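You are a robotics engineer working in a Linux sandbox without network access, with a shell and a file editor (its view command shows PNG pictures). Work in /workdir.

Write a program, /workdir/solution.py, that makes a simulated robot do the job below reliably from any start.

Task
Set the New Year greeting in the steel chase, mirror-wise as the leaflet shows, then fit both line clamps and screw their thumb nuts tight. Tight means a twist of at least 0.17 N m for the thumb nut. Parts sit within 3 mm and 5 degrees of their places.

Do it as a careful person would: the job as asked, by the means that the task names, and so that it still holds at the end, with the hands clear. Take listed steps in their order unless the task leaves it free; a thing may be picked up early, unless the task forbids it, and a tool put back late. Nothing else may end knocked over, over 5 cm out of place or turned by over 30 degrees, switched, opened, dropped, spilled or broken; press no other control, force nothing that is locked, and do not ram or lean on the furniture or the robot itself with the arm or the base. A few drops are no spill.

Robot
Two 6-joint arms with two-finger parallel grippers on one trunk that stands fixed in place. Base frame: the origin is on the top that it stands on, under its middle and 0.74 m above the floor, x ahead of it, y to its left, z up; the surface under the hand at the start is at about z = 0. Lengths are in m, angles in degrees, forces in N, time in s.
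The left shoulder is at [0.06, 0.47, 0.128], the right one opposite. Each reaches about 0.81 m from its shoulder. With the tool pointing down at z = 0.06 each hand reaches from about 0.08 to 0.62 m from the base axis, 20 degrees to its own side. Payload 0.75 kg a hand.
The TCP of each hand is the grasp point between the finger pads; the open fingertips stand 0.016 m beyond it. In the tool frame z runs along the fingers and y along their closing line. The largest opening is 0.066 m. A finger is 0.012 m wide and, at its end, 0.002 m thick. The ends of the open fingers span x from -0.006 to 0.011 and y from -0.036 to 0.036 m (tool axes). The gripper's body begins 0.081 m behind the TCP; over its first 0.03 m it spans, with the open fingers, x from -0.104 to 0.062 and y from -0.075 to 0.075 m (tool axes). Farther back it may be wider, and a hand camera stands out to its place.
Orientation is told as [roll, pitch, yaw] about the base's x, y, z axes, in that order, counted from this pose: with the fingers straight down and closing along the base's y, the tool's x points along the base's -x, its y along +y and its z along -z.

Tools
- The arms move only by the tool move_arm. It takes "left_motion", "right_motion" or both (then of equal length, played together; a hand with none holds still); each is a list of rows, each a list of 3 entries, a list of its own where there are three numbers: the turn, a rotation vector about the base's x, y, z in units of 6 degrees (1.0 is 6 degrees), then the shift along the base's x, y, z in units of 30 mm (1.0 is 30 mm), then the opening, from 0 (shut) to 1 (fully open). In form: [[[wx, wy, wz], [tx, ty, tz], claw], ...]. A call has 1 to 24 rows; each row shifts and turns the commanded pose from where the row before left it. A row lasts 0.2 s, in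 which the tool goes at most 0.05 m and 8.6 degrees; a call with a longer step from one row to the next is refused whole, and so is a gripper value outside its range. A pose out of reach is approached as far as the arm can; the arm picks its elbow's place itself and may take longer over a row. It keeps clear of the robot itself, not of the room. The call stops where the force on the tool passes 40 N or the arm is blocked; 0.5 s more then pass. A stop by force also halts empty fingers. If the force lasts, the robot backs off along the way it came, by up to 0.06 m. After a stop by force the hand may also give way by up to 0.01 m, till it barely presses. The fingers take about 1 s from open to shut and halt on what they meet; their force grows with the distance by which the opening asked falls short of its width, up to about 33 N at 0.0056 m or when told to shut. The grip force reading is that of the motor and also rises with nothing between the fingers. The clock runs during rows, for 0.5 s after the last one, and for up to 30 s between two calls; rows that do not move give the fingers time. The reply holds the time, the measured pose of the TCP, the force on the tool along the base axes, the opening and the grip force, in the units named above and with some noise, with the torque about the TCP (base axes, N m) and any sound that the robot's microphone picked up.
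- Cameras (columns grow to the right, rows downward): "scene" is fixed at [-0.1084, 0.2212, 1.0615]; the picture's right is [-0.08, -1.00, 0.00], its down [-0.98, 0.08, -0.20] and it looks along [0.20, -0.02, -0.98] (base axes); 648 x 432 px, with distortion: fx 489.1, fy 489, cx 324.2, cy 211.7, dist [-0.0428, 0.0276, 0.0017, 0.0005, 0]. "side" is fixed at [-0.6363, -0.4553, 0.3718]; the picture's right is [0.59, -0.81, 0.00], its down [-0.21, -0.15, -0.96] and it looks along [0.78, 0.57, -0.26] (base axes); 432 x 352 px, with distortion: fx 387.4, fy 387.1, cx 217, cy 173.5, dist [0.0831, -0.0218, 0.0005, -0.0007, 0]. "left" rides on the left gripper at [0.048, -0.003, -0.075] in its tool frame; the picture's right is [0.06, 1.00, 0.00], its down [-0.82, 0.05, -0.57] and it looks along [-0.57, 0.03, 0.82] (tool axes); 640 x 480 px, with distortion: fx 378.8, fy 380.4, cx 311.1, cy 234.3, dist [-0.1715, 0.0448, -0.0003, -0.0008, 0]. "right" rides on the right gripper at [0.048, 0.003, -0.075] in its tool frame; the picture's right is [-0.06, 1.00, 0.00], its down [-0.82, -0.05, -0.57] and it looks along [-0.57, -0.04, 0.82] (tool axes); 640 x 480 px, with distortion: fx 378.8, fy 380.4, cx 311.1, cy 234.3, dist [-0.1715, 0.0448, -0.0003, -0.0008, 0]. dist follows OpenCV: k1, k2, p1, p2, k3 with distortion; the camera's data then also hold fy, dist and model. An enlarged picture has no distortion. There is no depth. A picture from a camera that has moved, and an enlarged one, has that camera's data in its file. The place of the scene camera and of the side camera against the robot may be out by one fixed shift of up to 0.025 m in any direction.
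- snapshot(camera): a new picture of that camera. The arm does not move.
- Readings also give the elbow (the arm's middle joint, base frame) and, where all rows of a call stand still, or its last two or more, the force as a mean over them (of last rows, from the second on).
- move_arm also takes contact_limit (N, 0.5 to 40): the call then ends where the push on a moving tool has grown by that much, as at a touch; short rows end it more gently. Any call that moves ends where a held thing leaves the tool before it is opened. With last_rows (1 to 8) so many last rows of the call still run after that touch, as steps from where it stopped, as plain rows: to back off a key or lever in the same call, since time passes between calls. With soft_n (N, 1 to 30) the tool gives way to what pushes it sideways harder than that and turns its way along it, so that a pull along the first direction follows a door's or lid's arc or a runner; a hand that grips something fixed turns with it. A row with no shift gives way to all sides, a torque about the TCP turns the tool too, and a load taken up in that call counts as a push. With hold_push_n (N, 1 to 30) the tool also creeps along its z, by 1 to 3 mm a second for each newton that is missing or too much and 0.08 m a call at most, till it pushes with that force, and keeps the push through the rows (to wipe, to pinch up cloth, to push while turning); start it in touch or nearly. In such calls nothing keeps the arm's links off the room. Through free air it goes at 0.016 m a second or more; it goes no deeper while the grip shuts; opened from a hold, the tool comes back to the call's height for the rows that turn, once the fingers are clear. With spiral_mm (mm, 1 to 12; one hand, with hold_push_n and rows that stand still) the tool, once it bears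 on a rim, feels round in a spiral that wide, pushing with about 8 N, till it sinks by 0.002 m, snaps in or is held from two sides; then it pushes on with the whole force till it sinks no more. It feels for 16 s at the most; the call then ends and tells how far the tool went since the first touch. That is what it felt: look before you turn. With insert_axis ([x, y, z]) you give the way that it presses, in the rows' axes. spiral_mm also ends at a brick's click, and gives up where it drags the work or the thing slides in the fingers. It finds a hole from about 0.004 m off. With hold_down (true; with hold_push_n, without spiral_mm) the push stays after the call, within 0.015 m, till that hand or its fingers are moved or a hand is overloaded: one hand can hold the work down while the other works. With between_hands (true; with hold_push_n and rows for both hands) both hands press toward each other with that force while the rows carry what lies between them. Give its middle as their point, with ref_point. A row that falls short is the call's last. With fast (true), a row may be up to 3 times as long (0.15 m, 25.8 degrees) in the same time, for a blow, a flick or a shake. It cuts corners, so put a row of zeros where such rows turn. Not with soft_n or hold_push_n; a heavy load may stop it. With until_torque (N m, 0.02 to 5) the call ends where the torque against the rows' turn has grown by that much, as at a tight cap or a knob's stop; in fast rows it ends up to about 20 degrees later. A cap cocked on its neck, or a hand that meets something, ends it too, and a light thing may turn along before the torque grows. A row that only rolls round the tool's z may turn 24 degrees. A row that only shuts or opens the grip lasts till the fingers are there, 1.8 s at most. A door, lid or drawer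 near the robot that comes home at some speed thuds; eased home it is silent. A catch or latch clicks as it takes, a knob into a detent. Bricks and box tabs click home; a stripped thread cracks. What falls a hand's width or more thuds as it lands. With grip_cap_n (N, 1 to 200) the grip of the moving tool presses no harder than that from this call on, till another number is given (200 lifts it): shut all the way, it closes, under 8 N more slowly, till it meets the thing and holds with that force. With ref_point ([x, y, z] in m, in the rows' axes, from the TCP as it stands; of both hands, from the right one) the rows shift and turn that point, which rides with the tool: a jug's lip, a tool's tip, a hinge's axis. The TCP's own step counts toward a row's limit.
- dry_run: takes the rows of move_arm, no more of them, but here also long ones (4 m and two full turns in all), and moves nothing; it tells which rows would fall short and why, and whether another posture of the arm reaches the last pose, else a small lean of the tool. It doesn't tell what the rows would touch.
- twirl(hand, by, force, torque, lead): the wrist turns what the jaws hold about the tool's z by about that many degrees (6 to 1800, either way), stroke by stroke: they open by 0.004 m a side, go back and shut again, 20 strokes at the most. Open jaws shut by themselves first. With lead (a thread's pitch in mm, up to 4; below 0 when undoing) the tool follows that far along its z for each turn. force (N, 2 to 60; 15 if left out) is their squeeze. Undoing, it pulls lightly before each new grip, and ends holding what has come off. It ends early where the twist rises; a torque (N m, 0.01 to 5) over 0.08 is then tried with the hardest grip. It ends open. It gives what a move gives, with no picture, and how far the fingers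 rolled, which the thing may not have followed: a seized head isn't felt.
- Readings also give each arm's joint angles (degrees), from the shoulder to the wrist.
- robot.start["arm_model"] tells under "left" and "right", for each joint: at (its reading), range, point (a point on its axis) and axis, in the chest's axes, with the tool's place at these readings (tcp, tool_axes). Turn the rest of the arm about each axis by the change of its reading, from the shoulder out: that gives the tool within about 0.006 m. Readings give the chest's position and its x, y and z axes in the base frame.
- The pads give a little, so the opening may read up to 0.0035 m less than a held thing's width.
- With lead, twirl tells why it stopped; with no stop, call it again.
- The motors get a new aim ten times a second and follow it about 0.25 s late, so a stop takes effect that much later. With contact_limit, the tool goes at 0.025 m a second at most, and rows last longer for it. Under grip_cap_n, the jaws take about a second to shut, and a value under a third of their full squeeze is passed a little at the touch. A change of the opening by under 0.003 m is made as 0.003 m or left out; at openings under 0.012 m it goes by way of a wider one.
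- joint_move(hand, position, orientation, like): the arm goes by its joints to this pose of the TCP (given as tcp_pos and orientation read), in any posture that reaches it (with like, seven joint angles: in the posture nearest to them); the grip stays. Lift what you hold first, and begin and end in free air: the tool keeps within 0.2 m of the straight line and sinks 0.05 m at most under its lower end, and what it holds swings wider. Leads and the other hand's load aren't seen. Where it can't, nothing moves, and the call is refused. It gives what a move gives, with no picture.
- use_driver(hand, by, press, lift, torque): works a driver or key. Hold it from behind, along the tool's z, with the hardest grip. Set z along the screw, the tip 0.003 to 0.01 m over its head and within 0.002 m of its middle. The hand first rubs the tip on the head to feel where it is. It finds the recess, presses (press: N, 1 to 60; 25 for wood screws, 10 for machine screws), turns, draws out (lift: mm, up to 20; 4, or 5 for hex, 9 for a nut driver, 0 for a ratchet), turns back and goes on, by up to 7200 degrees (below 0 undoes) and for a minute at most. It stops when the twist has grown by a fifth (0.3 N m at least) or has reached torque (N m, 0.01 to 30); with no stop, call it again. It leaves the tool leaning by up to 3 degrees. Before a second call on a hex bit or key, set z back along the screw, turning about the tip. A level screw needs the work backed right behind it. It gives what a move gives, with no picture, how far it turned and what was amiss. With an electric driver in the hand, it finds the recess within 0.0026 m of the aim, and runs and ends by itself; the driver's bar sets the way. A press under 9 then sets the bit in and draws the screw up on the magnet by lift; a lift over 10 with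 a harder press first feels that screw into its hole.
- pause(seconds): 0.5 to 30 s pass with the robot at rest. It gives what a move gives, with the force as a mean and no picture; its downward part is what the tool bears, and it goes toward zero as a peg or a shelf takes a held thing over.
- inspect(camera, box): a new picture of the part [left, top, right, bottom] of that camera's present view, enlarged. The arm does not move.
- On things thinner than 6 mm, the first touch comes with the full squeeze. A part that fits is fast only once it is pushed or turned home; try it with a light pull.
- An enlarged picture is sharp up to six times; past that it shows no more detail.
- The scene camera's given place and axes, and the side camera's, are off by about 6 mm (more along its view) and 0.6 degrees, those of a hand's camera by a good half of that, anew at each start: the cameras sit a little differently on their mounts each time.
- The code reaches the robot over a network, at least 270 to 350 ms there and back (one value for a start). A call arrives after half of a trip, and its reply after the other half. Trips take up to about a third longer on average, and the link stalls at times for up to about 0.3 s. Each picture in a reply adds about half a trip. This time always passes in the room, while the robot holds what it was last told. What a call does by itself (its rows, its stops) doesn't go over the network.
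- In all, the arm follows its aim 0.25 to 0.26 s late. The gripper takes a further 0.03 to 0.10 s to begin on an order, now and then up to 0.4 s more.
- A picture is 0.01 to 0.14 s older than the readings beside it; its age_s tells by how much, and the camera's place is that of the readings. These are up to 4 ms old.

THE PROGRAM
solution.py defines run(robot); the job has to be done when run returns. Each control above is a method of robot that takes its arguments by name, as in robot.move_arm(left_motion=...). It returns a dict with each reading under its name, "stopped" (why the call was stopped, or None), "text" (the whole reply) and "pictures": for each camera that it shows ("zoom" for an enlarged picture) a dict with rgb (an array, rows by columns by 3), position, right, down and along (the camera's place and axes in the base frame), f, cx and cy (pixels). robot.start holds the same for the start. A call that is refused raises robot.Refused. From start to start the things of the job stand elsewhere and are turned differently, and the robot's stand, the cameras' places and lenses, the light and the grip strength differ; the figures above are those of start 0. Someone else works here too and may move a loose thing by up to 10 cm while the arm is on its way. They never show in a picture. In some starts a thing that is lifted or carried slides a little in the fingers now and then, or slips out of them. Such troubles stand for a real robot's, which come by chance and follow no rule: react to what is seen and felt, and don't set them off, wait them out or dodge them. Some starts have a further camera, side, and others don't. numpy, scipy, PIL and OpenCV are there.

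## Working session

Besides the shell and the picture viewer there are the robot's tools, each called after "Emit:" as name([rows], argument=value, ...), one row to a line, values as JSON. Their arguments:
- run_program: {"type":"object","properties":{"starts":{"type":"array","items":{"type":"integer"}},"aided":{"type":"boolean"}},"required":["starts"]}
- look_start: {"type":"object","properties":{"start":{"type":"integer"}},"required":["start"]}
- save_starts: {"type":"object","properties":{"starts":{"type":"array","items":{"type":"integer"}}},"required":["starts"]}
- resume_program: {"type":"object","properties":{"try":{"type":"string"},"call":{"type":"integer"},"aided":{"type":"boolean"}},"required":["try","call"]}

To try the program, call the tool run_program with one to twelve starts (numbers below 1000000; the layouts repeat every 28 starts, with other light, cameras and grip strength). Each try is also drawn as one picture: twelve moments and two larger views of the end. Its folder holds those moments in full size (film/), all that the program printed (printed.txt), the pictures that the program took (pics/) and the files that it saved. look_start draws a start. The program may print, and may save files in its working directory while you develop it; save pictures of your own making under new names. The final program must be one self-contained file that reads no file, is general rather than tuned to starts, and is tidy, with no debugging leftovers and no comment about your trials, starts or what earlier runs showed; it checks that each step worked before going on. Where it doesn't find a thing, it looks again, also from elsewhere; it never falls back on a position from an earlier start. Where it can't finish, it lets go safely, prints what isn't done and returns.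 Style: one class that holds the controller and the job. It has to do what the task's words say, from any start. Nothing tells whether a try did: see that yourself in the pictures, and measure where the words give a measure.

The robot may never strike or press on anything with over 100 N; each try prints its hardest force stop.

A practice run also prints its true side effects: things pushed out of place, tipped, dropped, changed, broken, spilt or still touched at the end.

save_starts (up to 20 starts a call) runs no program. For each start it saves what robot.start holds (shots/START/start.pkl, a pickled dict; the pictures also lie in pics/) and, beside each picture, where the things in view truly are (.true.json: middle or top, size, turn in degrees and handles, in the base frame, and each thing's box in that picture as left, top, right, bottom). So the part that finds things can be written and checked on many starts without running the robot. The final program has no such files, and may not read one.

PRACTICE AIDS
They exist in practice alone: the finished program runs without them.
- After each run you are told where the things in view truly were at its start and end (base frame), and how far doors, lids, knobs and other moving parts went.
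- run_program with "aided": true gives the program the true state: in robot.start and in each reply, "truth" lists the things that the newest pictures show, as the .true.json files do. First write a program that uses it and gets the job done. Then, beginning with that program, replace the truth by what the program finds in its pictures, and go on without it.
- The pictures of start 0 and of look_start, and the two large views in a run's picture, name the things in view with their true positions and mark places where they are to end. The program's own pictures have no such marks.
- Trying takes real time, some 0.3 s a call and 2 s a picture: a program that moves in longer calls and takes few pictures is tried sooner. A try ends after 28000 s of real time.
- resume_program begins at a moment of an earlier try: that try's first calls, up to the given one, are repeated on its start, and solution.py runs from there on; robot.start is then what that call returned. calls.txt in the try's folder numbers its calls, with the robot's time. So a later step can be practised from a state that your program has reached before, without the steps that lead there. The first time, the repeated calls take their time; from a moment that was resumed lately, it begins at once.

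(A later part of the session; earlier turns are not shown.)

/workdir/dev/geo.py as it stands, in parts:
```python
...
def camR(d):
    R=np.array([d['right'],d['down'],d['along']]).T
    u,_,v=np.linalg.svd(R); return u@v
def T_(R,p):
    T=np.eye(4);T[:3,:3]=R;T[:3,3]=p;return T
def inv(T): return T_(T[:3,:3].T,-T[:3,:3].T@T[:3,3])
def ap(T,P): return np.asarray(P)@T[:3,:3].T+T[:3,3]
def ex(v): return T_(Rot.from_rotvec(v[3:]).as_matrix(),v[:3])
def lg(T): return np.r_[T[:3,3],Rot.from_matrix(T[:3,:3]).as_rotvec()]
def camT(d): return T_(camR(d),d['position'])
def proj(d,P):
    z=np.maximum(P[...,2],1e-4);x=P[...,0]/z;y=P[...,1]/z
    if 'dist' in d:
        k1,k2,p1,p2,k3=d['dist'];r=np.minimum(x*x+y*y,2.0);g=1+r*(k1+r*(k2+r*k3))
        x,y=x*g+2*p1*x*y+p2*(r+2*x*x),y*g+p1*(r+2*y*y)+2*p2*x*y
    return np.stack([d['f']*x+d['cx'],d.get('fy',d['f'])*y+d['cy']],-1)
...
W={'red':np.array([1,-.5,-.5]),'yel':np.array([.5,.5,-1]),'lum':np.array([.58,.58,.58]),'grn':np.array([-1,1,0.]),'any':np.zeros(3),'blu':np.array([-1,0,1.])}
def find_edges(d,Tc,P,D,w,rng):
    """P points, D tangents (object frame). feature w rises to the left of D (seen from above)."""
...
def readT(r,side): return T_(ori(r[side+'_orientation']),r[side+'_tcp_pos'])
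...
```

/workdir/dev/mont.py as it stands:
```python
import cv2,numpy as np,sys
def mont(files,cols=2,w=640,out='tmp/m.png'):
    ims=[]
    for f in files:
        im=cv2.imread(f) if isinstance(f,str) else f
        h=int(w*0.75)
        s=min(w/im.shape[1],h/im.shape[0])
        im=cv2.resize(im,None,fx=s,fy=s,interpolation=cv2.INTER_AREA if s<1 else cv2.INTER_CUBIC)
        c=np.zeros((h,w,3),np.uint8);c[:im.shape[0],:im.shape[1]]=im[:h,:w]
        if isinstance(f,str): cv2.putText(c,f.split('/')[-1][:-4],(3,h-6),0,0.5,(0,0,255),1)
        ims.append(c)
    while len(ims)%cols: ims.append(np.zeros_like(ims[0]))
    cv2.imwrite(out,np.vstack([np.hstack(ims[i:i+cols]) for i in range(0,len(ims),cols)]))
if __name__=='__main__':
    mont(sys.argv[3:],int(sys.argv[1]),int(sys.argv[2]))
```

```bash
cd /workdir && cat dev/ba.py && cat dev/tray1.py && cat solution.py
```

```text
import sys; sys.path.insert(0,'dev')
from geo import *
from scipy.optimize import least_squares
np.set_printoptions(precision=2,suppress=True,linewidth=200)
G=dict(L=105,W=46,H=12,sy=20.5,sw=9.4,e1=51,e2=51,o1=97,o2=97,r0=-36.5,r1=-42.5,rl=90,rz=0.1,F=6)
def segs(G):
    g=type('o',(),G);S=[]
    def rect(x0,x1,y0,y1,z,kind,name,sg=1):
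        c=[(x0,y0),(x1,y0),(x1,y1),(x0,y1)]
        for i in range(4): S.append(((*c[i],z),(*c[(i+1)%4],z),kind,sg,name+str(i)))
    rect(-g.L,g.L,-g.W,g.W,g.H,'yel','out',-1)
    rect(-g.rl,g.rl,g.r1,g.r0,g.H+g.rz,'red','red')
    rect(-g.o1,g.e1,g.sy-g.sw,g.sy+g.sw,g.H,'any','s1')
    rect(-g.e2,g.o2,-g.sy-g.sw,-g.sy+g.sw,g.H,'any','s2')
    return S
def points(G,step=3):
    S0=segs(G0);P=[];D=[];w=[];nm=[]
    for (a,b,k,sg,name),s0 in zip(segs(G),S0):
        a,b=np.array(a)*1e-3,np.array(b)*1e-3;l=np.linalg.norm(np.subtract(s0[0],s0[1]));n=max(3,int(l/step))
        for f in np.linspace(1.5/l,1-1.5/l,n): P.append(a+(b-a)*f);D.append((b-a)/np.linalg.norm(b-a));w.append(W[k]*sg);nm.append(name)
    return np.array(P),np.array(D),np.array(w),np.array(nm)
G0=dict(G)
def fit(d,Tc,P,D,w,wt,rngs=(20,14,10,6,4,3,2,2),sig=(0.02,0.1)):
    T0=Tc.copy()
    for rng in rngs:
        q,n,c,ok,dark=find_edges(d,Tc,P,D,w,rng);ok&=(c>4)&(dark>38)&(wt>0)
        if rng>4: ok&=np.abs(w).sum(1)>0
        for it in range(3):
            f=lambda T:np.einsum('ni,ni->n',proj(d,ap(inv(T),P[ok]))-q[ok],n[ok])
            r=f(Tc);J=np.stack([(f(Tc@ex(np.eye(6)[j]*1e-5))-r)/1e-5 for j in range(6)],1)
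            s=max(rng*0.2,0.3);ww=wt[ok]/(1+(r/s)**2)**1.5/s**2*np.minimum(c[ok]/12,1)
            Pi=np.diag(1/np.repeat(sig,3)**2)
            Tc=Tc@ex(-np.linalg.solve(J.T@(J*ww[:,None])+Pi,J.T@(ww*r)+Pi@lg(inv(T0)@Tc)))
    return Tc,q,n,ok,f(Tc)
def coarse(d,Tc):
    im=d['rgb'].astype(np.float32);s=im.sum(2)+30
    red=np.clip((im[...,0]-im[...,1]-abs(im[...,1]-im[...,2]))/s*8,0,1);yel=np.clip(((im[...,0]+im[...,1])/2-im[...,2])/s*20-0.3,0,1)*(1-red)
    dark=im.max(2)<40;grey=(1-red)*(1-yel)
    F=np.dstack([red,yel,grey])*(~dark)[...,None]
    X,Y=np.meshgrid(np.arange(-121.5,122,3),np.arange(-60,61,3));X=X.ravel();Y=Y.ravel()
    ins=(abs(X)<105)&(abs(Y)<46);rd=(abs(X)<90)&(Y<-36)&(Y>-43)
    M=np.c_[np.where(rd,3,-1),np.where(ins,-1,1),np.where(ins&~rd,1,-1)];P=np.c_[X,Y,0*X+12]*1e-3
    rng=np.random.default_rng(0);mu=np.zeros(6);C=np.diag(np.array([.006]*3+[.06]*3)**2)
    k=d['f']/379
    for sg in (10,8,6,5,4,3,2,2):
        Fb=cv2.GaussianBlur(F.astype(np.float32),(0,0),sg*k);V=rng.multivariate_normal(mu,C,150);sc=[]
        for v in V:
            uv=proj(d,ap(inv(Tc@ex(v)),P)).astype(np.float32)[None]
            sc.append((cv2.remap(Fb,uv[...,0],uv[...,1],cv2.INTER_LINEAR)[0]*M).sum()-3*((v/np.array([.008]*3+[.06]*3))**2).sum())
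        b=V[np.argsort(sc)[-20:]];C=0.3*C+0.7*np.cov((b).T)*1.5;mu=b.mean(0)
    return Tc@ex(mu)
def draw(d,Tc,P,q=None,ok=None,k=1):
    im=cv2.resize(d['rgb'][...,::-1].copy(),None,fx=k,fy=k)
    for u in proj(d,ap(inv(Tc),P)):
        if abs(u).max()<3000: cv2.circle(im,tuple(np.round((u+.5)*k-.5).astype(int)),1,(0,255,0),-1)
    return im
if __name__=='__main__':
    from mont import mont
    obs=[];ims=[]
    P,D,w,nm=points(G);wt=np.where(np.abs(w).sum(1)>0,1,0.15)
    for run,c,yaw in(('004_start20',[0.27,0.054,0],-88),('005_start0',[0.193,0.018,0],-102)):
        L=pickle.load(open(f'runs/{run}/log.pkl','rb'));Tw=T_(Rz(yaw),c)
        for side in L:
            tag=''
            for e in L[side]:
                if 'pic' not in e: tag=e['tag'];continue
                if tag in('tray','clamp','nut','A','up'): continue
                d=e['pic'];Tr=inv(Tw)@camT(d)
                T0=Tc if e['tag']=='zoom' else coarse(d,Tr)
                Tc,q,n,ok,r=fit(d,T0,P,D,w,wt,sig=(0.02,0.1) if e['tag']!='zoom' else (0.001,0.005))
                v=lg(inv(Tr)@Tc);print(run,side,e['tag'],ok.sum(),np.median(abs(r)).round(2),(Tc[:3,3]-Tr[:3,3])*1e3,np.degrees(Tr[:3,:3]@v[3:]))
                obs.append(dict(run=run,side=side,d=d,Tc=Tc,r=e['r'],Tw=Tw,zoom=e['tag']=='zoom'));ims.append(draw(d,Tc,P))
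    for o in obs: o['d'].pop('img')
    pickle.dump(obs,open('tmp/obs.pkl','wb'));mont(ims,7,280)
from ba import *
from mont import mont
obs=pickle.load(open('tmp/obs.pkl','rb'))
use=[o for i,o in enumerate(obs) if i not in(4,5,6,23,24,12,13,36) and not o['zoom']]
run='005_start0';st=pickle.load(open('shots/0/start.pkl','rb'));L=pickle.load(open(f'runs/{run}/log.pkl','rb'))
T=json.load(open('shots/0/pics/000_scene.true.json'))['things']
def mount(sg):
    al=np.array([-.574,.0345*sg,.818]);ri=np.array([.06*sg,.9982,0]);return T_(camR(dict(right=ri,down=np.cross(al,ri),along=al)),[.048,-.003*sg,-.075])
out=[];ims=[]
for side,sg in(('left',1),('right',-1)):
    K=Kin(st,side);U=[o for o in use if o['run']==run and o['side']==side]
    print(np.array([lg(inv(mount(sg))@inv(readT(o['r'],side))@camT(o['d'])) for o in U]).mean(0)*1e3)
    cam=lambda r,x:K.fk(fineq(K,r,side)+x[:6])@mount(sg)@ex(x[6:12])
    def res(x):
        out=[lg(inv(cam(o['r'],x))@o['Tw']@ex(np.r_[x[12:14],0.003,0,0,x[15]])@o['Tc'])/np.repeat([.0003,.002],3) for o in U]
        return np.r_[np.ravel(out),x/np.r_[[.05]*6,[.003]*3,[.006]*3,.0004,.0004,.003,.005]]
    s=least_squares(res,np.zeros(16));x=s.x
    print(' dq',np.degrees(x[:6]),'mount',x[6:9]*1e3,np.degrees(x[9:12]));print((s.fun[:6*len(U)].reshape(-1,6)*np.repeat([.3,np.degrees(.002)],3)).std(0))
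    cl=[t for t in T if 'clamp' in t['name'] and t['centre'][1]*sg>0][0];Tt=T_(Rz(cl['yaw']),np.array(cl['centre'])*[1,1,0])@ex(np.r_[-0.025*sg*1,-0.075,0,0,0,0])
    for e in L[side]:
        if 'pic' not in e: tag=e['tag'];continue
        if tag in('tray','clamp','nut','A','up'):
            Tc=inv(Tt)@cam(e['r'],x);out.append(dict(d=e['pic'],Tc=Tc,side=side,tag=tag,zoom=e['tag']=='zoom',r=e['r']))
            if tag in('tray',) and len(ims)<6:
                im=ortho(e['pic'],Tc,-.12,.12,-.12,.12,0.010,.0004)[...,::-1].copy()
                for g in range(-120,121,20): cv2.line(im,(300+int(g*2.5),0),(300+int(g*2.5),600),(255,255,255),1);cv2.line(im,(0,300+int(g*2.5)),(600,300+int(g*2.5)),(255,255,255),1)
                ims.append(im[:600,:600])
    for t in T:
        if t['centre'][1]*sg>0.1: print(t['name'],ap(inv(Tt),t['centre'])*1e3)
pickle.dump(out,open('tmp/tobs.pkl','wb'))
cv2.imwrite('tmp/m.png',np.vstack([np.hstack(ims[:2]),np.hstack(ims[3:5])]))
import numpy as np, json, cv2, pickle
from scipy.spatial.transform import Rotation as Rot
R0=np.diag([-1.,1,-1])
def Rz(d): return Rot.from_euler('z',d,degrees=True).as_matrix()
def ori(o): return Rot.from_euler('xyz',o,degrees=True).as_matrix()@R0
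def loadpic(path):
    d=json.load(open(path[:-4]+'.json')); d['rgb']=cv2.imread(path)[...,::-1].copy(); return d
def camR(d):
    R=np.array([d['right'],d['down'],d['along']]).T
    u,_,v=np.linalg.svd(R); return u@v
def T_(R,p):
    T=np.eye(4);T[:3,:3]=R;T[:3,3]=p;return T
def inv(T): return T_(T[:3,:3].T,-T[:3,:3].T@T[:3,3])
def ap(T,P): return np.asarray(P)@T[:3,:3].T+T[:3,3]
def ex(v): return T_(Rot.from_rotvec(v[3:]).as_matrix(),v[:3])
def lg(T): return np.r_[T[:3,3],Rot.from_matrix(T[:3,:3]).as_rotvec()]
def camT(d): return T_(camR(d),d['position'])
def proj(d,P):
    z=np.maximum(P[...,2],1e-4);x=P[...,0]/z;y=P[...,1]/z
    if 'dist' in d:
        k1,k2,p1,p2,k3=d['dist'];r=np.minimum(x*x+y*y,2.0);g=1+r*(k1+r*(k2+r*k3))
        x,y=x*g+2*p1*x*y+p2*(r+2*x*x),y*g+p1*(r+2*y*y)+2*p2*x*y
    return np.stack([d['f']*x+d['cx'],d.get('fy',d['f'])*y+d['cy']],-1)
def rays(d,uv):
    uv=np.asarray(uv,float).reshape(-1,1,2)
    K=np.array([[d['f'],0,d['cx']],[0,d.get('fy',d['f']),d['cy']],[0,0,1]])
    n=cv2.undistortPointsIter(uv,K,np.array(d.get('dist',[0]*5),float),None,None,(3,30,1e-9)).reshape(-1,2)
    return np.c_[n,np.ones(len(n))]
def back(d,Tc,uv,z):
    r=rays(d,uv)@Tc[:3,:3].T; return Tc[:3,3]+r*((z-Tc[2,3])/r[:,2:])
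def samp(img,uv):
    sh=uv.shape[:-1];u=uv.reshape(sh[0],-1,2).astype(np.float32)
    return cv2.remap(img,u[...,0],u[...,1],cv2.INTER_LINEAR,borderMode=cv2.BORDER_REPLICATE).reshape(*sh,-1)
def ortho(d,Tc,x0,x1,y0,y1,z,res):
    X,Y=np.meshgrid(np.arange(x0,x1,res),np.arange(y1,y0,-res));P=ap(inv(Tc),np.stack([X,Y,0*X+z],-1))
    uv=proj(d,P).astype(np.float32)
    return cv2.remap(d['rgb'],uv[...,0],uv[...,1],cv2.INTER_CUBIC)
W={'red':np.array([1,-.5,-.5]),'yel':np.array([.5,.5,-1]),'lum':np.array([.58,.58,.58]),'grn':np.array([-1,1,0.]),'any':np.zeros(3),'blu':np.array([-1,0,1.])}
def find_edges(d,Tc,P,D,w,rng):
    """P points, D tangents (object frame). feature w rises to the left of D (seen from above)."""
    if 'img' not in d: d['img']=cv2.GaussianBlur(d['rgb'].astype(np.float32),(0,0),0.7)
    Ti=inv(Tc);Pc=ap(Ti,P);uv=proj(d,Pc);t=proj(d,ap(Ti,P+D*1e-4))-uv;t/=np.linalg.norm(t,axis=1,keepdims=True)+1e-12
    n=np.c_[t[:,1],-t[:,0]]
    s=np.arange(-rng-1.5,rng+1.51,0.5);a=np.array([-3,-1.5,0,1.5,3])
    pr=samp(d['img'],uv[:,None,None]+s[None,:,None,None]*n[:,None,None]+a[None,None,:,None]*t[:,None,None]).mean(2)
    g=(pr[:,4:]-pr[:,:-4]);s=s[2:-2]
    sc=np.where(np.abs(w).sum(1)[:,None]>0,np.einsum('nsc,nc->ns',g,w),np.linalg.norm(g,axis=2))
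    pk=(sc[:,1:-1]>=sc[:,:-2])&(sc[:,1:-1]>=sc[:,2:])
    k=np.argmax(np.where(pk,sc[:,1:-1]*np.exp(-.5*(s[1:-1]/rng)**2),-1),1)+1;i=np.arange(len(P))
    l,c,r=sc[i,k-1],sc[i,k],sc[i,k+1]
    off=s[k]+0.25*(l-r)/np.minimum(l-2*c+r,-1e-6)
    h,wd=d['rgb'].shape[:2]
    ok=pk[i,k-1]&(Pc[:,2]>0.02)&(uv[:,0]>3)&(uv[:,0]<wd-4)&(uv[:,1]>3)&(uv[:,1]<h-4)&(np.hypot(Pc[:,0],Pc[:,1])<1.35*Pc[:,2])
    dark=np.minimum(pr[i,np.maximum(k-4,0)].max(1),pr[i,np.minimum(k+8,pr.shape[1]-1)].max(1))
    return uv+off[:,None]*n,n,c,ok,dark
def skew(a): return np.array([[0,-a[2],a[1]],[a[2],0,-a[0]],[-a[1],a[0],0]])
IDX=[0,1,3,4,5,6]
class Kin:
    def __init__(s,start,side):
        m=start['arm_model'][side];s.q0=np.radians(m['at'])[IDX];s.P=np.array(m['point'])[IDX]+[0,0,0.128]
        s.A=np.array(m['axis'])[IDX];s.A/=np.linalg.norm(s.A,axis=1)[:,None]
        u,_,v=np.linalg.svd(np.array(m['tool_axes']).T);s.T0=T_(u@v,np.array(m['tcp'])+[0,0,0.128])
    def fk(s,q,full=False):
        T=np.eye(4);ax=[];pt=[]
        for a,p,d in zip(s.A,s.P,q-s.q0):
            ax.append(T[:3,:3]@a);pt.append(ap(T,p));K=skew(a);R=np.eye(3)+np.sin(d)*K+(1-np.cos(d))*K@K;T=T@T_(R,p-R@p)
        T=T@s.T0
        if not full: return T
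        ax=np.array(ax);return T,np.r_[np.cross(ax,T[:3,3]-np.array(pt)).T,ax.T],np.array(pt),ax
    def ik(s,T,q,n=8):
        for i in range(n):
            F,J,_,_=s.fk(q,True);e=np.r_[T[:3,3]-F[:3,3],Rot.from_matrix(T[:3,:3]@F[:3,:3].T).as_rotvec()]
            q=q+np.linalg.solve(J.T@J+1e-7*np.eye(6),J.T@e)
        return q
def readT(r,side): return T_(ori(r[side+'_orientation']),r[side+'_tcp_pos'])
def readq(r,side): return np.radians(r[side+'_joint angles'])[IDX]
def fineq(K,r,side):
    q=readq(r,side);T=readT(r,side);F,J,_,_=K.fk(q,True)
    e=np.r_[T[:3,3]-F[:3,3],Rot.from_matrix(T[:3,:3]@F[:3,:3].T).as_rotvec()];w=1/np.repeat([6e-5,5e-4],3)**2
    return q+np.linalg.solve(J.T@(J*w[:,None])+np.eye(6)/5e-4**2,J.T@(w*e))
import numpy as np, pickle, json
from scipy.spatial.transform import Rotation as Rot
R0=np.diag([-1.,1,-1])
def Rz(d): return Rot.from_euler('z',d,degrees=True).as_matrix()
def ori(o): return Rot.from_euler('xyz',o,degrees=True).as_matrix()@R0
class Arm:
    def __init__(s,robot,side):
        s.robot=robot;s.side=side;s.r=robot.start;s.sync();s.claw=1.0;s.log=[]
    def sync(s): s.p,s.R=s.meas()
    def meas(s): return np.array(s.r[s.side+'_tcp_pos']),ori(s.r[s.side+'_orientation'])
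    def rows(s,p,R,claw=None,step=0.03,rstep=6,n=None):
        if claw is not None: s.claw=claw
        d=np.array(p)-s.p; w=Rot.from_matrix(R@s.R.T).as_rotvec(degrees=True)
        n=n or max(1,int(np.ceil(max(np.linalg.norm(d)/step,np.linalg.norm(w)/rstep))))
        s.p=np.array(p,float);s.R=R
        return [[(w/n/6).tolist(),(d/n/0.03).tolist(),s.claw]]*n
    def send(s,rows,tag='',**kw):
        for i in range(0,len(rows),24):
            s.r=s.robot.move_arm(**{s.side+'_motion':rows[i:i+24]},**kw)
        s.show(tag)
    def show(s,tag=''):
        p,R=s.meas();r=s.r;k=s.side
        print(tag,'t',r['time_s'],'cmd',np.round(s.p*1e3,1),'err',np.round((p-s.p)*1e3,1),np.round(Rot.from_matrix(R@s.R.T).as_rotvec(degrees=True),1),'q',r[k+'_joint angles'],'F',r[k+'_ft_force'],'op',r[k+'_opening'],r[k+'_grip_force'],r['stopped'])
        s.log.append(dict(tag=tag,cp=s.p.copy(),cR=s.R.copy(),r={a:b for a,b in r.items() if a not in('pictures','truth')}))
    def go(s,p,R=None,claw=None,tag='',still=0,step=0.03,n=None,**kw):
        rows=s.rows(p,s.R if R is None else R,claw,step=step,n=n)
        rows+=[[[0,0,0],[0,0,0],s.claw]]*still
        s.send(rows,tag,**kw)
    def snap(s):
        r=s.robot.snapshot(camera=s.side); s.log.append(dict(tag='snap',pic=r['pictures'][s.side],r=s.log[-1]['r']))
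def truth(robot):
    t=robot.start['truth']
    if isinstance(t,dict): t=t.get('things',t)
    return t
def Ry(d): return Rot.from_euler('y',d,degrees=True).as_matrix()
def Rx(d): return Rot.from_euler('x',d,degrees=True).as_matrix()
def zoom(a,box):
    r=a.robot.inspect(camera=a.side,box=box); a.log.append(dict(tag='zoom',pic=r['pictures']['zoom'],r=a.log[-1]['r']))
def jmove(a,p,R,tag='jm'):
    o=Rot.from_matrix(R@R0.T).as_euler('xyz',degrees=True)
    a.r=a.robot.joint_move(hand=a.side,position=list(map(float,p)),orientation=o.tolist()); a.p=np.array(p,float);a.R=R;a.show(tag)
def run(robot):
    T=truth(robot)
    ch=[t for t in T if 'chase' in t['name']][0]
    c=np.array(ch['centre']);Rc=Rz(ch['yaw'])
    side='left';a=Arm(robot,side);K=Kin(robot.start,side)
    p0=c*[1,1,0]+Rc@[-0.02,0,0.06];Rn=Rz(ch['yaw'])@Ry(-15)@R0
    jmove(a,p0,Rn)
    g=np.random.default_rng(0);out=[]
    for name,last,n,rot in(('8x1',[0,0,8],1,0),('2x4',[0,0,8],4,0),('8x1 lat',[4,0,8],1,0),('8x1 rot',[0,0,8],1,1.5),('4x2 lat rot',[4,0,8],2,2)):
        E=[]
        for i in range(9):
            p=p0+g.uniform(-2e-3,2e-3,3);R=Rot.from_rotvec(g.uniform(-.7,.7,3),degrees=True).as_matrix()@Rn
            rows=a.rows(p+np.array(last)*1e-3+[0,0,0.022],Rz(rot)@R,n=1)+[[[0,0,0],[0,0,0],1]]+a.rows(p+np.array(last)*1e-3,Rz(rot)@R,n=1)+a.rows(p,R,n=n)
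            a.r=robot.move_arm(left_motion=rows);m,Rm=a.meas()
            E.append(np.r_[(m-p)*1e3,Rot.from_matrix(Rm@R.T).as_rotvec(degrees=True),np.degrees(K.ik(T_(R,p),readq(a.r,side))-fineq(K,a.r,side))])
        out.append(f'{name} t={a.r["time_s"]}\n mean {np.round(np.mean(E,0),2).tolist()}\n std  {np.round(np.std(E,0),2).tolist()}')
    print('\n'.join(out))
```

View /workdir/start0/pics/000_scene.png

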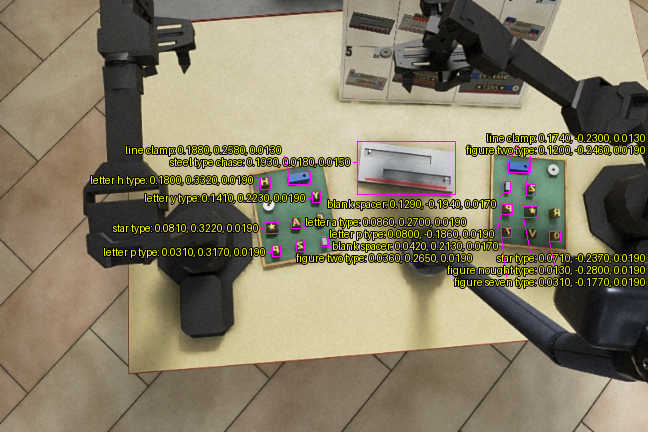

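```bash
cd /workdir && ls runs/005_start0/pics | grep png | tr '\n' ' '; cat dev/mont.py; python3 - <<'E'
import pickle
o=pickle.load(open('tmp/tobs.pkl','rb'))
for i,e in enumerate(o): print(i,e['side'],e['tag'],e['zoom'],e['d']['rgb'].shape,e['Tc'][:3,3].round(3),e['r'][e['side']+'_opening'])
E
python3 -c "
import json
T=json.load(open('/workdir/shots/0/pics/000_scene.true.json'))
print(T.keys())
for t in T['things']: print(t)
"
```

```text
000_left.png 000_right.png 000_scene.png 000_side.png 002_left.png 006_left.png 008_left.png 011_left.png 012_zoom.png 014_left.png 016_left.png 019_left.png 020_zoom.png 023_left.png 024_zoom.png 026_left.png 029_left.png 032_left.png 034_left.png 036_left.png 039_left.png 040_zoom.png 042_left.png 043_zoom.png 046_left.png 047_zoom.png 049_left.png 053_right.png 057_right.png 059_right.png 061_right.png 062_zoom.png 065_right.png 067_right.png 070_right.png 071_zoom.png 073_right.png 075_zoom.png 077_right.png 080_right.png 082_right.png 085_right.png 087_right.png 089_right.png 091_zoom.png 093_right.png 094_zoom.png 097_right.png 098_zoom.png 100_right.png import cv2,numpy as np,sys
def mont(files,cols=2,w=640,out='tmp/m.png'):
    ims=[]
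    for f in files:
        im=cv2.imread(f) if isinstance(f,str) else f
        h=int(w*0.75)
        s=min(w/im.shape[1],h/im.shape[0])
        im=cv2.resize(im,None,fx=s,fy=s,interpolation=cv2.INTER_AREA if s<1 else cv2.INTER_CUBIC)
        c=np.zeros((h,w,3),np.uint8);c[:im.shape[0],:im.shape[1]]=im[:h,:w]
        if isinstance(f,str): cv2.putText(c,f.split('/')[-1][:-4],(3,h-6),0,0.5,(0,0,255),1)
        ims.append(c)
    while len(ims)%cols: ims.append(np.zeros_like(ims[0]))
    cv2.imwrite(out,np.vstack([np.hstack(ims[i:i+cols]) for i in range(0,len(ims),cols)]))
if __name__=='__main__':
    mont(sys.argv[3:],int(sys.argv[1]),int(sys.argv[2]))
0 left tray False (480, 640, 3) [-0.05  -0.004  0.292] 0.066
1 left tray False (480, 640, 3) [-0.04  -0.004  0.212] 0.066
2 left tray False (480, 640, 3) [-0.075 -0.003  0.148] 0.066
3 left clamp False (480, 640, 3) [-0.029  0.069  0.129] 0.066
4 left clamp True (480, 640, 3) [-0.029  0.069  0.129] 0.066
5 left nut False (480, 640, 3) [-0.101  0.024  0.131] 0.066
6 left nut True (480, 640, 3) [-0.101  0.024  0.131] 0.066
7 left A False (480, 640, 3) [-0.057 -0.027  0.134] 0.066
8 left A True (480, 640, 3) [-0.057 -0.027  0.134] 0.066
9 left up False (480, 640, 3) [-0.052 -0.028  0.253] 0.066
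10 right tray False (480, 640, 3) [ 0.052 -0.003  0.296] 0.066
11 right tray False (480, 640, 3) [ 0.043 -0.004  0.216] 0.066
12 right tray False (480, 640, 3) [ 0.075 -0.005  0.153] 0.066
13 right clamp False (480, 640, 3) [0.032 0.067 0.13 ] 0.066
14 right clamp True (480, 640, 3) [0.032 0.067 0.13 ] 0.066
15 right nut False (480, 640, 3) [0.1   0.068 0.132] 0.066
16 right nut True (480, 640, 3) [0.1   0.068 0.132] 0.066
17 right A False (480, 640, 3) [ 0.059 -0.027  0.137] 0.066
18 right A True (480, 640, 3) [ 0.059 -0.027  0.137] 0.066
19 right up False (480, 640, 3) [ 0.052 -0.028  0.257] 0.066
dict_keys(['time_s', 'things'])
{'name': 'steel type chase', 'centre': [0.193, 0.018, 0.015], 'size': [0.21, 0.092, 0.029], 'yaw': -102.0, 'tilt': 0, 'foot_top_z': [0.0, 0.029], 'box': [357, 141, 455, 194]}
{'name': 'blank spacer', 'centre': [0.129, -0.194, 0.017], 'size': [0.01, 0.018, 0.019], 'yaw': -100.0, 'tilt': 0, 'foot_top_z': [0.007, 0.026], 'box': [503, 181, 510, 192]}
{'name': 'letter h type', 'centre': [0.18, 0.332, 0.019], 'size': [0.017, 0.018, 0.023], 'yaw': -84.0, 'tilt': 0, 'foot_top_z': [0.007, 0.03], 'box': [260, 177, 270, 189]}
{'name': 'letter a type', 'centre': [0.086, 0.27, 0.019], 'size': [0.018, 0.018, 0.023], 'yaw': -84.0, 'tilt': 0, 'foot_top_z': [0.007, 0.03], 'box': [291, 217, 301, 228]}
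{'name': 'letter p type', 'centre': [0.08, -0.186, 0.019], 'size': [0.014, 0.018, 0.023], 'yaw': -100.0, 'tilt': 0, 'foot_top_z': [0.007, 0.03], 'box': [501, 204, 512, 214]}
{'name': 'letter p type', 'centre': [0.031, 0.317, 0.019], 'size': [0.014, 0.018, 0.023], 'yaw': -84.0, 'tilt': 0, 'foot_top_z': [0.007, 0.03], 'box': [272, 245, 280, 256]}
{'name': 'letter y type', 'centre': [0.141, 0.223, 0.019], 'size': [0.016, 0.018, 0.023], 'yaw': -84.0, 'tilt': 0, 'foot_top_z': [0.007, 0.03], 'box': [312, 191, 320, 202]}
{'name': 'blank spacer', 'centre': [0.042, 0.213, 0.017], 'size': [0.01, 0.018, 0.019], 'yaw': -84.0, 'tilt': 0, 'foot_top_z': [0.007, 0.026], 'box': [321, 237, 328, 246]}
{'name': 'line clamp', 'centre': [0.188, 0.258, 0.013], 'size': [0.046, 0.018, 0.012], 'yaw': -84.0, 'tilt': 0, 'foot_top_z': [0.007, 0.019], 'box': [288, 171, 310, 184]}
{'name': 'star type', 'centre': [0.071, -0.237, 0.019], 'size': [0.023, 0.018, 0.023], 'yaw': -100.0, 'tilt': 0, 'foot_top_z': [0.007, 0.03], 'box': [523, 206, 537, 217]}
{'name': 'figure two type', 'centre': [0.12, -0.246, 0.019], 'size': [0.014, 0.018, 0.023], 'yaw': -100.0, 'tilt': 0, 'foot_top_z': [0.007, 0.03], 'box': [526, 184, 535, 195]}
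{'name': 'figure nought type', 'centre': [0.013, -0.28, 0.019], 'size': [0.014, 0.018, 0.023], 'yaw': -100.0, 'tilt': 0, 'foot_top_z': [0.007, 0.03], 'box': [549, 231, 560, 241]}
{'name': 'figure two type', 'centre': [0.036, 0.265, 0.019], 'size': [0.014, 0.018, 0.023], 'yaw': -84.0, 'tilt': 0, 'foot_top_z': [0.007, 0.03], 'box': [296, 241, 304, 251]}
{'name': 'figure seven type', 'centre': [0.031, -0.177, 0.019], 'size': [0.013, 0.018, 0.023], 'yaw': -100.0, 'tilt': 0, 'foot_top_z': [0.007, 0.03], 'box': [501, 227, 511, 237]}
{'name': 'star type', 'centre': [0.081, 0.322, 0.019], 'size': [0.023, 0.018, 0.023], 'yaw': -84.0, 'tilt': 0, 'foot_top_z': [0.007, 0.03], 'box': [265, 222, 279, 233]}
{'name': 'line clamp', 'centre': [0.174, -0.23, 0.013], 'size': [0.046, 0.018, 0.012], 'yaw': -100.0, 'tilt': 0, 'foot_top_z': [0.007, 0.019], 'box': [508, 161, 530, 172]}
```

```bash
cd /workdir && P=runs/005_start0/pics; python3 dev/mont.py 3 640 $P/011_left.png $P/016_left.png $P/023_left.png $P/034_left.png $P/039_left.png $P/040_zoom.png $P/043_zoom.png $P/047_zoom.png $P/094_zoom.png
```

```text
(no output)
```

View /workdir/tmp/m.png

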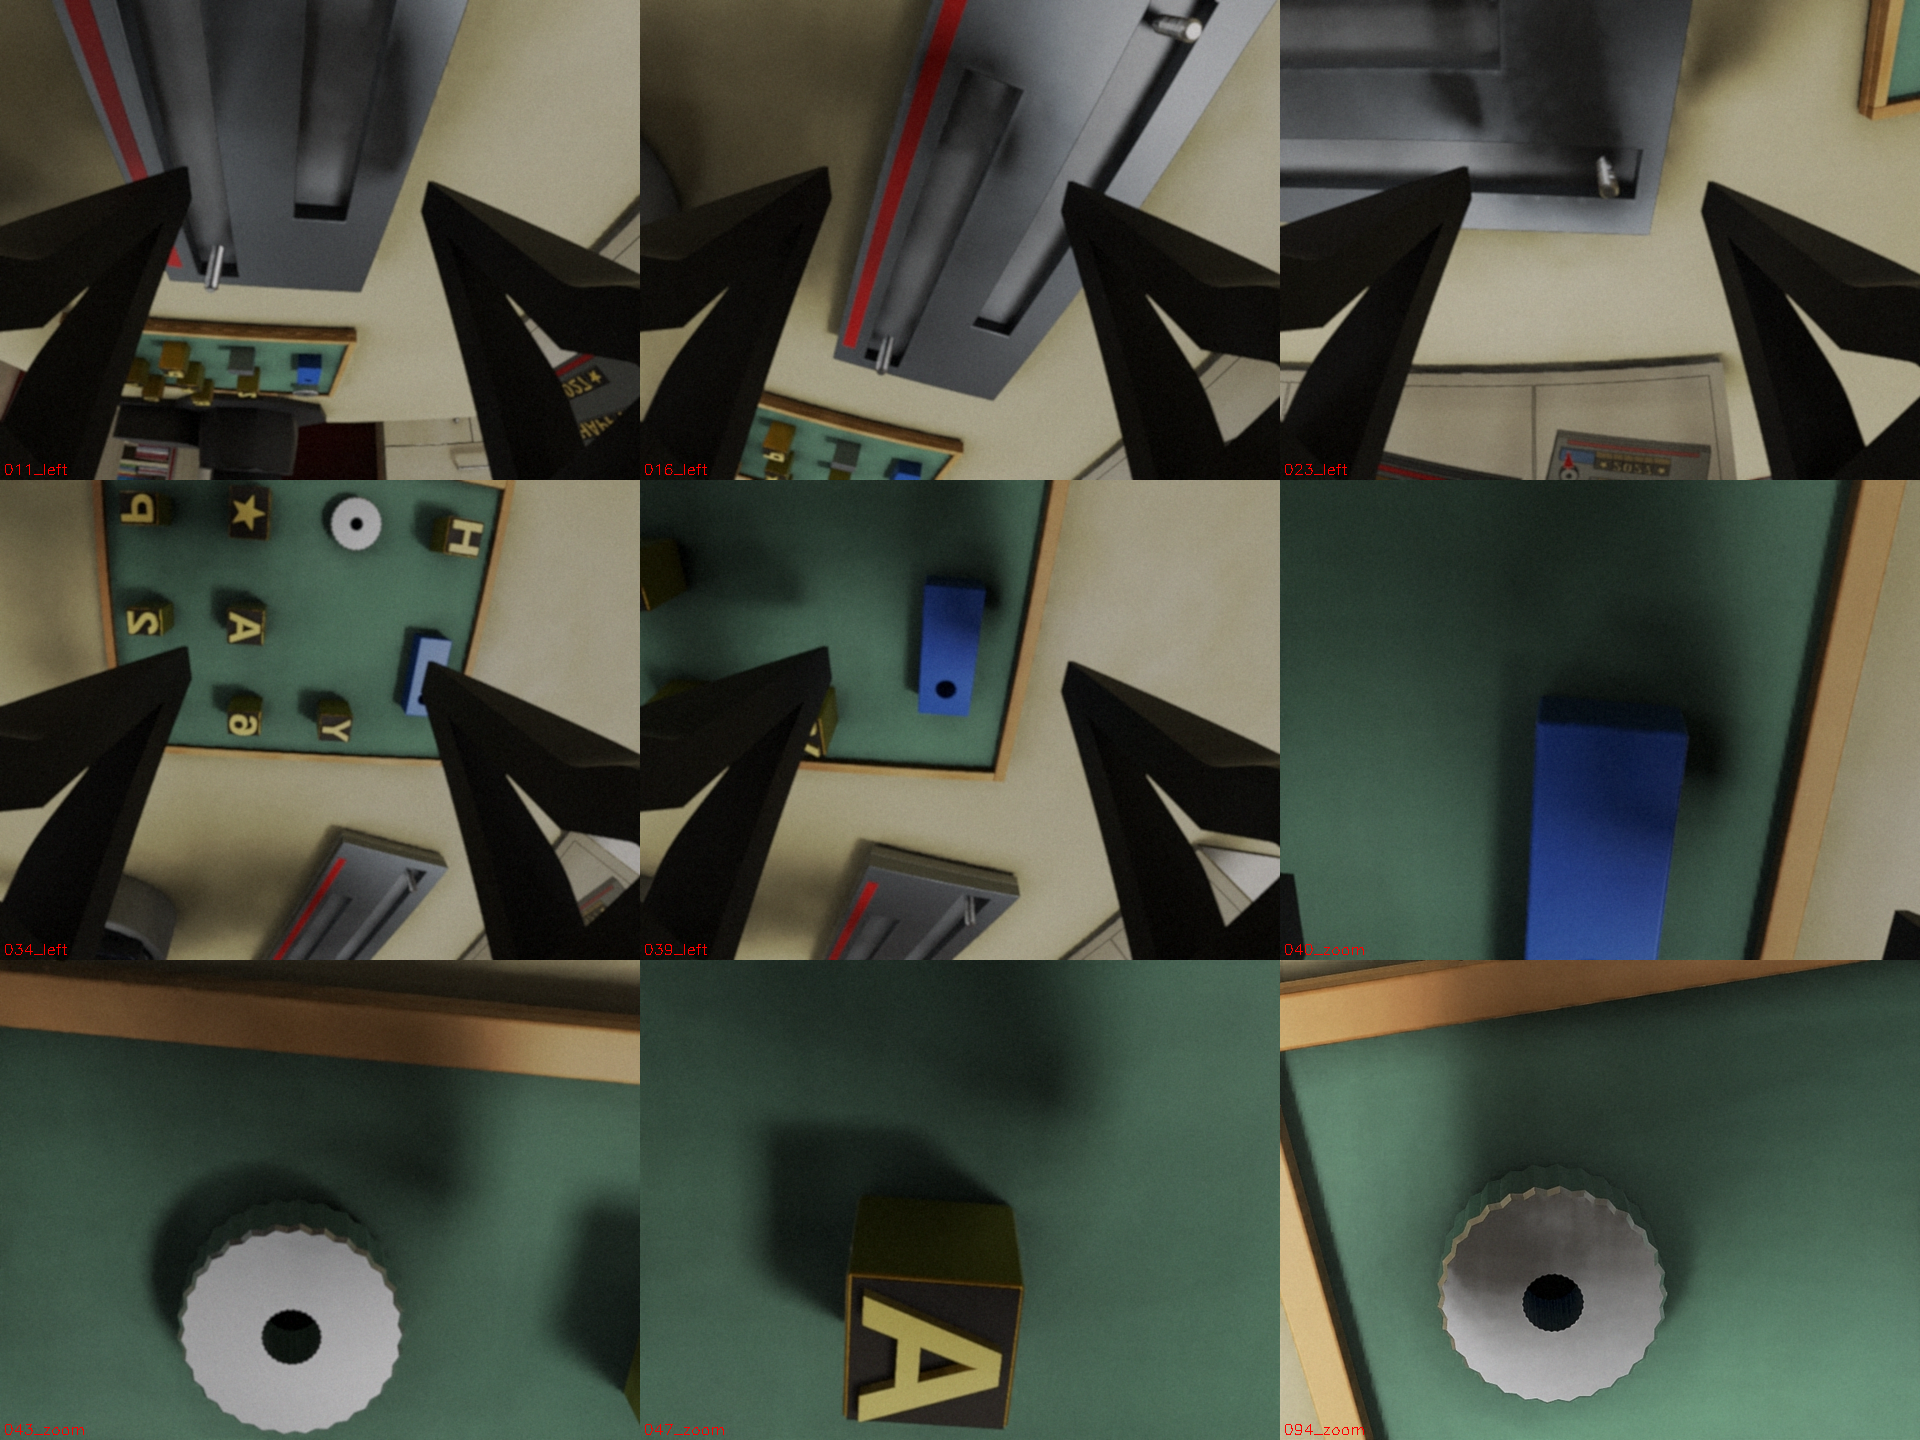

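View /workdir/tmp/m.png

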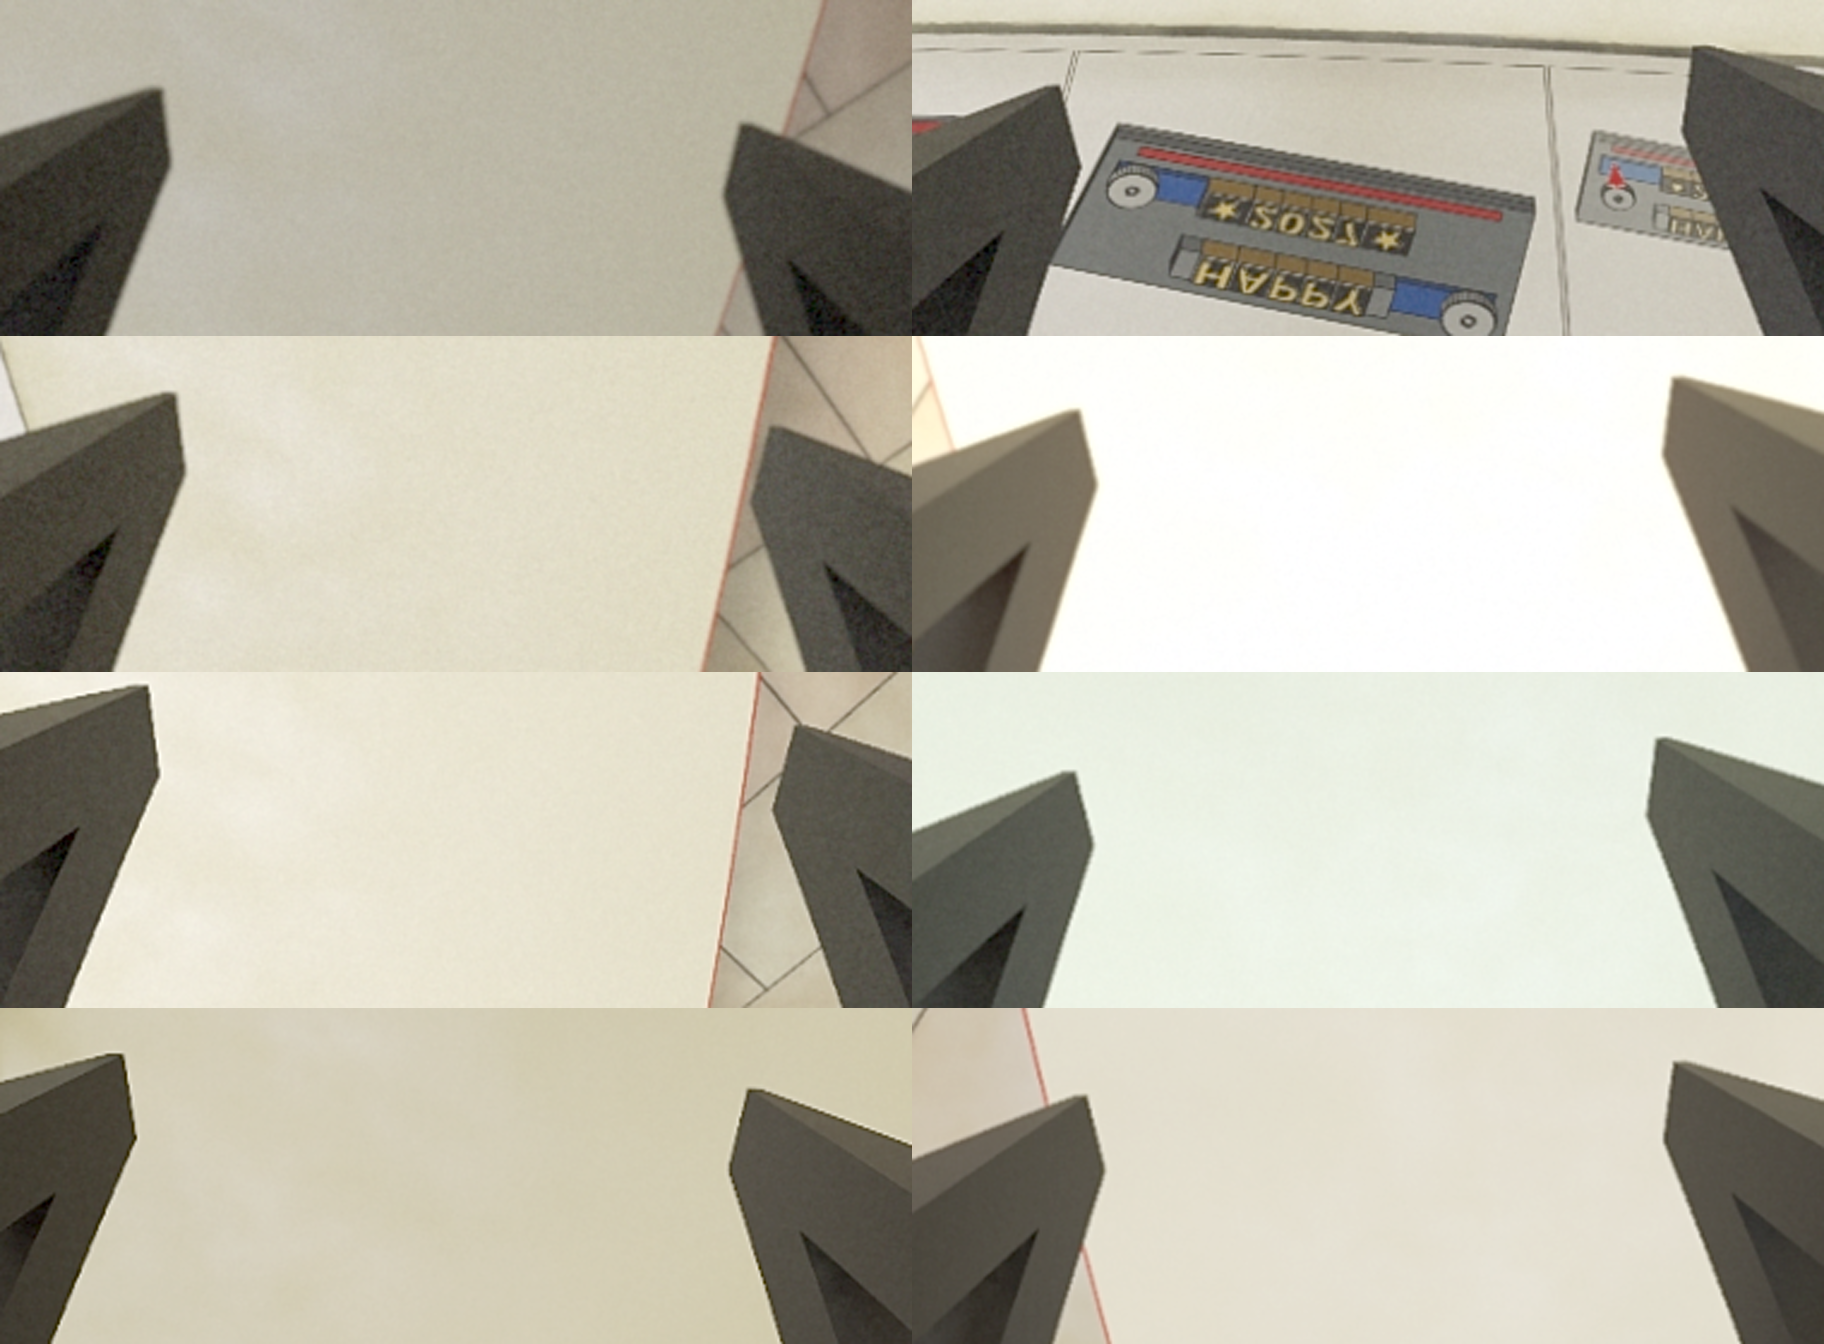

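```bash
cd /workdir && cat > dev/fing.py <<'E'
import sys; sys.path.insert(0,'dev')
from geo import *
from scipy.optimize import least_squares
np.set_printoptions(precision=2,suppress=True,linewidth=200)
def mount(sg):
    al=np.array([-.574,.0345*sg,.818]);ri=np.array([.06*sg,.9982,0]);return T_(camR(dict(right=ri,down=np.cross(al,ri),along=al)),[.048,-.003*sg,-.075])
def model(g,op=33):
    # g: tipx0,tipx1,ztip, back slope, front slope, outer slope, thick
    P=[];D=[];nm=[]
    for s in(-1,1):
        A=np.array([g[1],s*op,g[2]]);B=np.array([g[0],s*op,g[2]]);A2=A+[0,s*g[6],0]
        for k,(a,b,n) in enumerate(((A2+25*np.array([g[4],s*g[5],-1]),A2,12),(A,B,8),(B,B+25*np.array([g[3],0,-1]),12))):
            for f in np.linspace(.1,.9,n): P.append(a+(b-a)*f);D.append(-s*(b-a)/np.linalg.norm(b-a));nm.append(k)
    return np.array(P)*1e-3,np.array(D),np.array(nm)
g=np.array([-6,6,16,0.,.3,.3,2])
obs=[]
for s in range(28):
    st=pickle.load(open(f'shots/{s}/start.pkl','rb'))
    for k,sg in(('left',1),('right',-1)):
        d=st['pictures'][k];obs.append(dict(d=d,M=mount(sg),v=np.zeros(6),s=s,k=k,rep=inv(readT(st,k))@camT(d),op=st[k+'_opening']))
print(set(o['op'] for o in obs))
for sg in (0,1):
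    print('reported mount',np.mean([lg(inv(o['M'])@o['rep']) for o in obs[sg::2]],0)*1e3,np.std([lg(inv(o['M'])@o['rep']) for o in obs[sg::2]],0)*1e3)
for rng in(22,16,10,6,3,3,2):
    P,D,nm=model(g)
    for o in obs:
        q,n,c,ok,dark=find_edges(o['d'],ex(o['v'])@o['M'],P,D,np.tile(W['lum'],(len(P),1)),rng);o['q'],o['n'],o['ok']=q,n,ok&(c>10)
    def res(o,P,v): return np.einsum('ni,ni->n',proj(o['d'],ap(inv(T_(np.eye(3),v[:3])@o['M']@ex(np.r_[0,0,0,v[3:]])),P))-o['q'],o['n'])*o['ok']
    for it in range(3):
        P,D,nm=model(g);H=np.zeros((3,3));b=np.zeros(3);idx=[3,4,5]
        for o in obs:
            v=np.r_[o['v'][:3],0,0,0]
            s=least_squares(lambda t:res(o,P,np.r_[t*1e-3,0,0,0]),v[:3]*1e3,loss='cauchy',f_scale=max(rng*.15,.3));o['v']=np.r_[s.x*1e-3,0,0,0];o['r']=s.fun
        s=least_squares(lambda t:np.concatenate([res(o,model(np.r_[g[:3],t[0],g[4],t[1],t[2]])[0],o['v']) for o in obs]),g[[3,5,6]],loss='cauchy',f_scale=max(rng*.15,.3));g[[3,5,6]]=s.x
    print(rng,g,np.median(abs(s.fun)))
V=np.array([o['v'][:3] for o in obs])*1e3
print(V[::2].mean(0),V[::2].std(0),V[1::2].mean(0),V[1::2].std(0))
R=np.array([o['r'] for o in obs]);print(np.median(R,0));print(np.median(abs(R),1))
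print(np.corrcoef(V.T,np.array([o['rep'][:3,3]-o['M'][:3,3] for o in obs]).T)[:3,3:])
E
python3 dev/fing.py
```

```text
{0.066, 0.0659, 0.0661}
reported mount [ 1.31  0.76 -0.28  0.    0.02  0.3 ] [0.16 0.13 0.48 1.12 0.97 0.92]
reported mount [-0.19 -1.18 -0.25 -0.09  0.03  0.23] [0.16 0.13 0.54 1.18 1.2  1.07]
22 [-6.    6.   16.   -0.03  0.3   0.05  4.69] 0.9799309494297064
16 [-6.    6.   16.   -0.03  0.3   0.09  3.59] 0.6428781280244751
10 [-6.    6.   16.   -0.03  0.3   0.1   3.13] 0.5712881508688886
6 [-6.    6.   16.   -0.03  0.3   0.1   2.91] 0.49757715651070655
3 [-6.    6.   16.   -0.03  0.3   0.1   2.83] 0.3836791288921174
3 [-6.    6.   16.   -0.03  0.3   0.09  2.75] 0.3779227674619453
2 [-6.    6.   16.   -0.04  0.3   0.09  2.75] 0.2369443302501783
[-2.71  0.74  0.75] [2.48 1.93 3.47] [-2.07 -0.68  0.28] [3.33 1.59 4.32]
[ 0.07  0.02  0.02 -0.01 -0.03 -0.   -0.05 -0.05 -0.04 -0.03 -0.02 -0.01 -0.02 -0.01 -0.02 -0.05 -0.07 -0.09  0.21  1.3   0.    0.    0.    0.    1.81  1.44  0.99  0.54  0.12 -0.35 -0.78 -1.04  0.11
  0.06  0.07  0.09  0.06  0.03  0.08  0.12  0.07  0.01  0.01  0.    0.02 -0.01 -0.04 -0.07 -0.06 -0.04  0.2   1.54  0.    0.    0.    1.67  1.75  1.44  1.02  0.63  0.21 -0.26 -0.72 -1.01]
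[0.36 0.31 0.14 0.07 0.29 0.25 0.13 0.19 0.29 0.38 0.29 0.18 0.27 0.25 0.27 0.38 0.22 0.26 0.13 0.28 0.52 0.29 0.23 0.21 0.16 0.29 0.14 0.19 0.26 0.27 0.31 0.28 0.23 0.24 0.18 0.29 0.68 0.28 0.33
 0.12 0.19 0.32 0.27 0.18 0.28 0.25 0.2  0.3  0.16 0.29 0.32 0.53 0.51 0.11 0.31 0.13]
[[ 0.06 -0.12  0.26]
 [-0.28  0.38 -0.38]
 [ 0.06  0.09 -0.26]]
```

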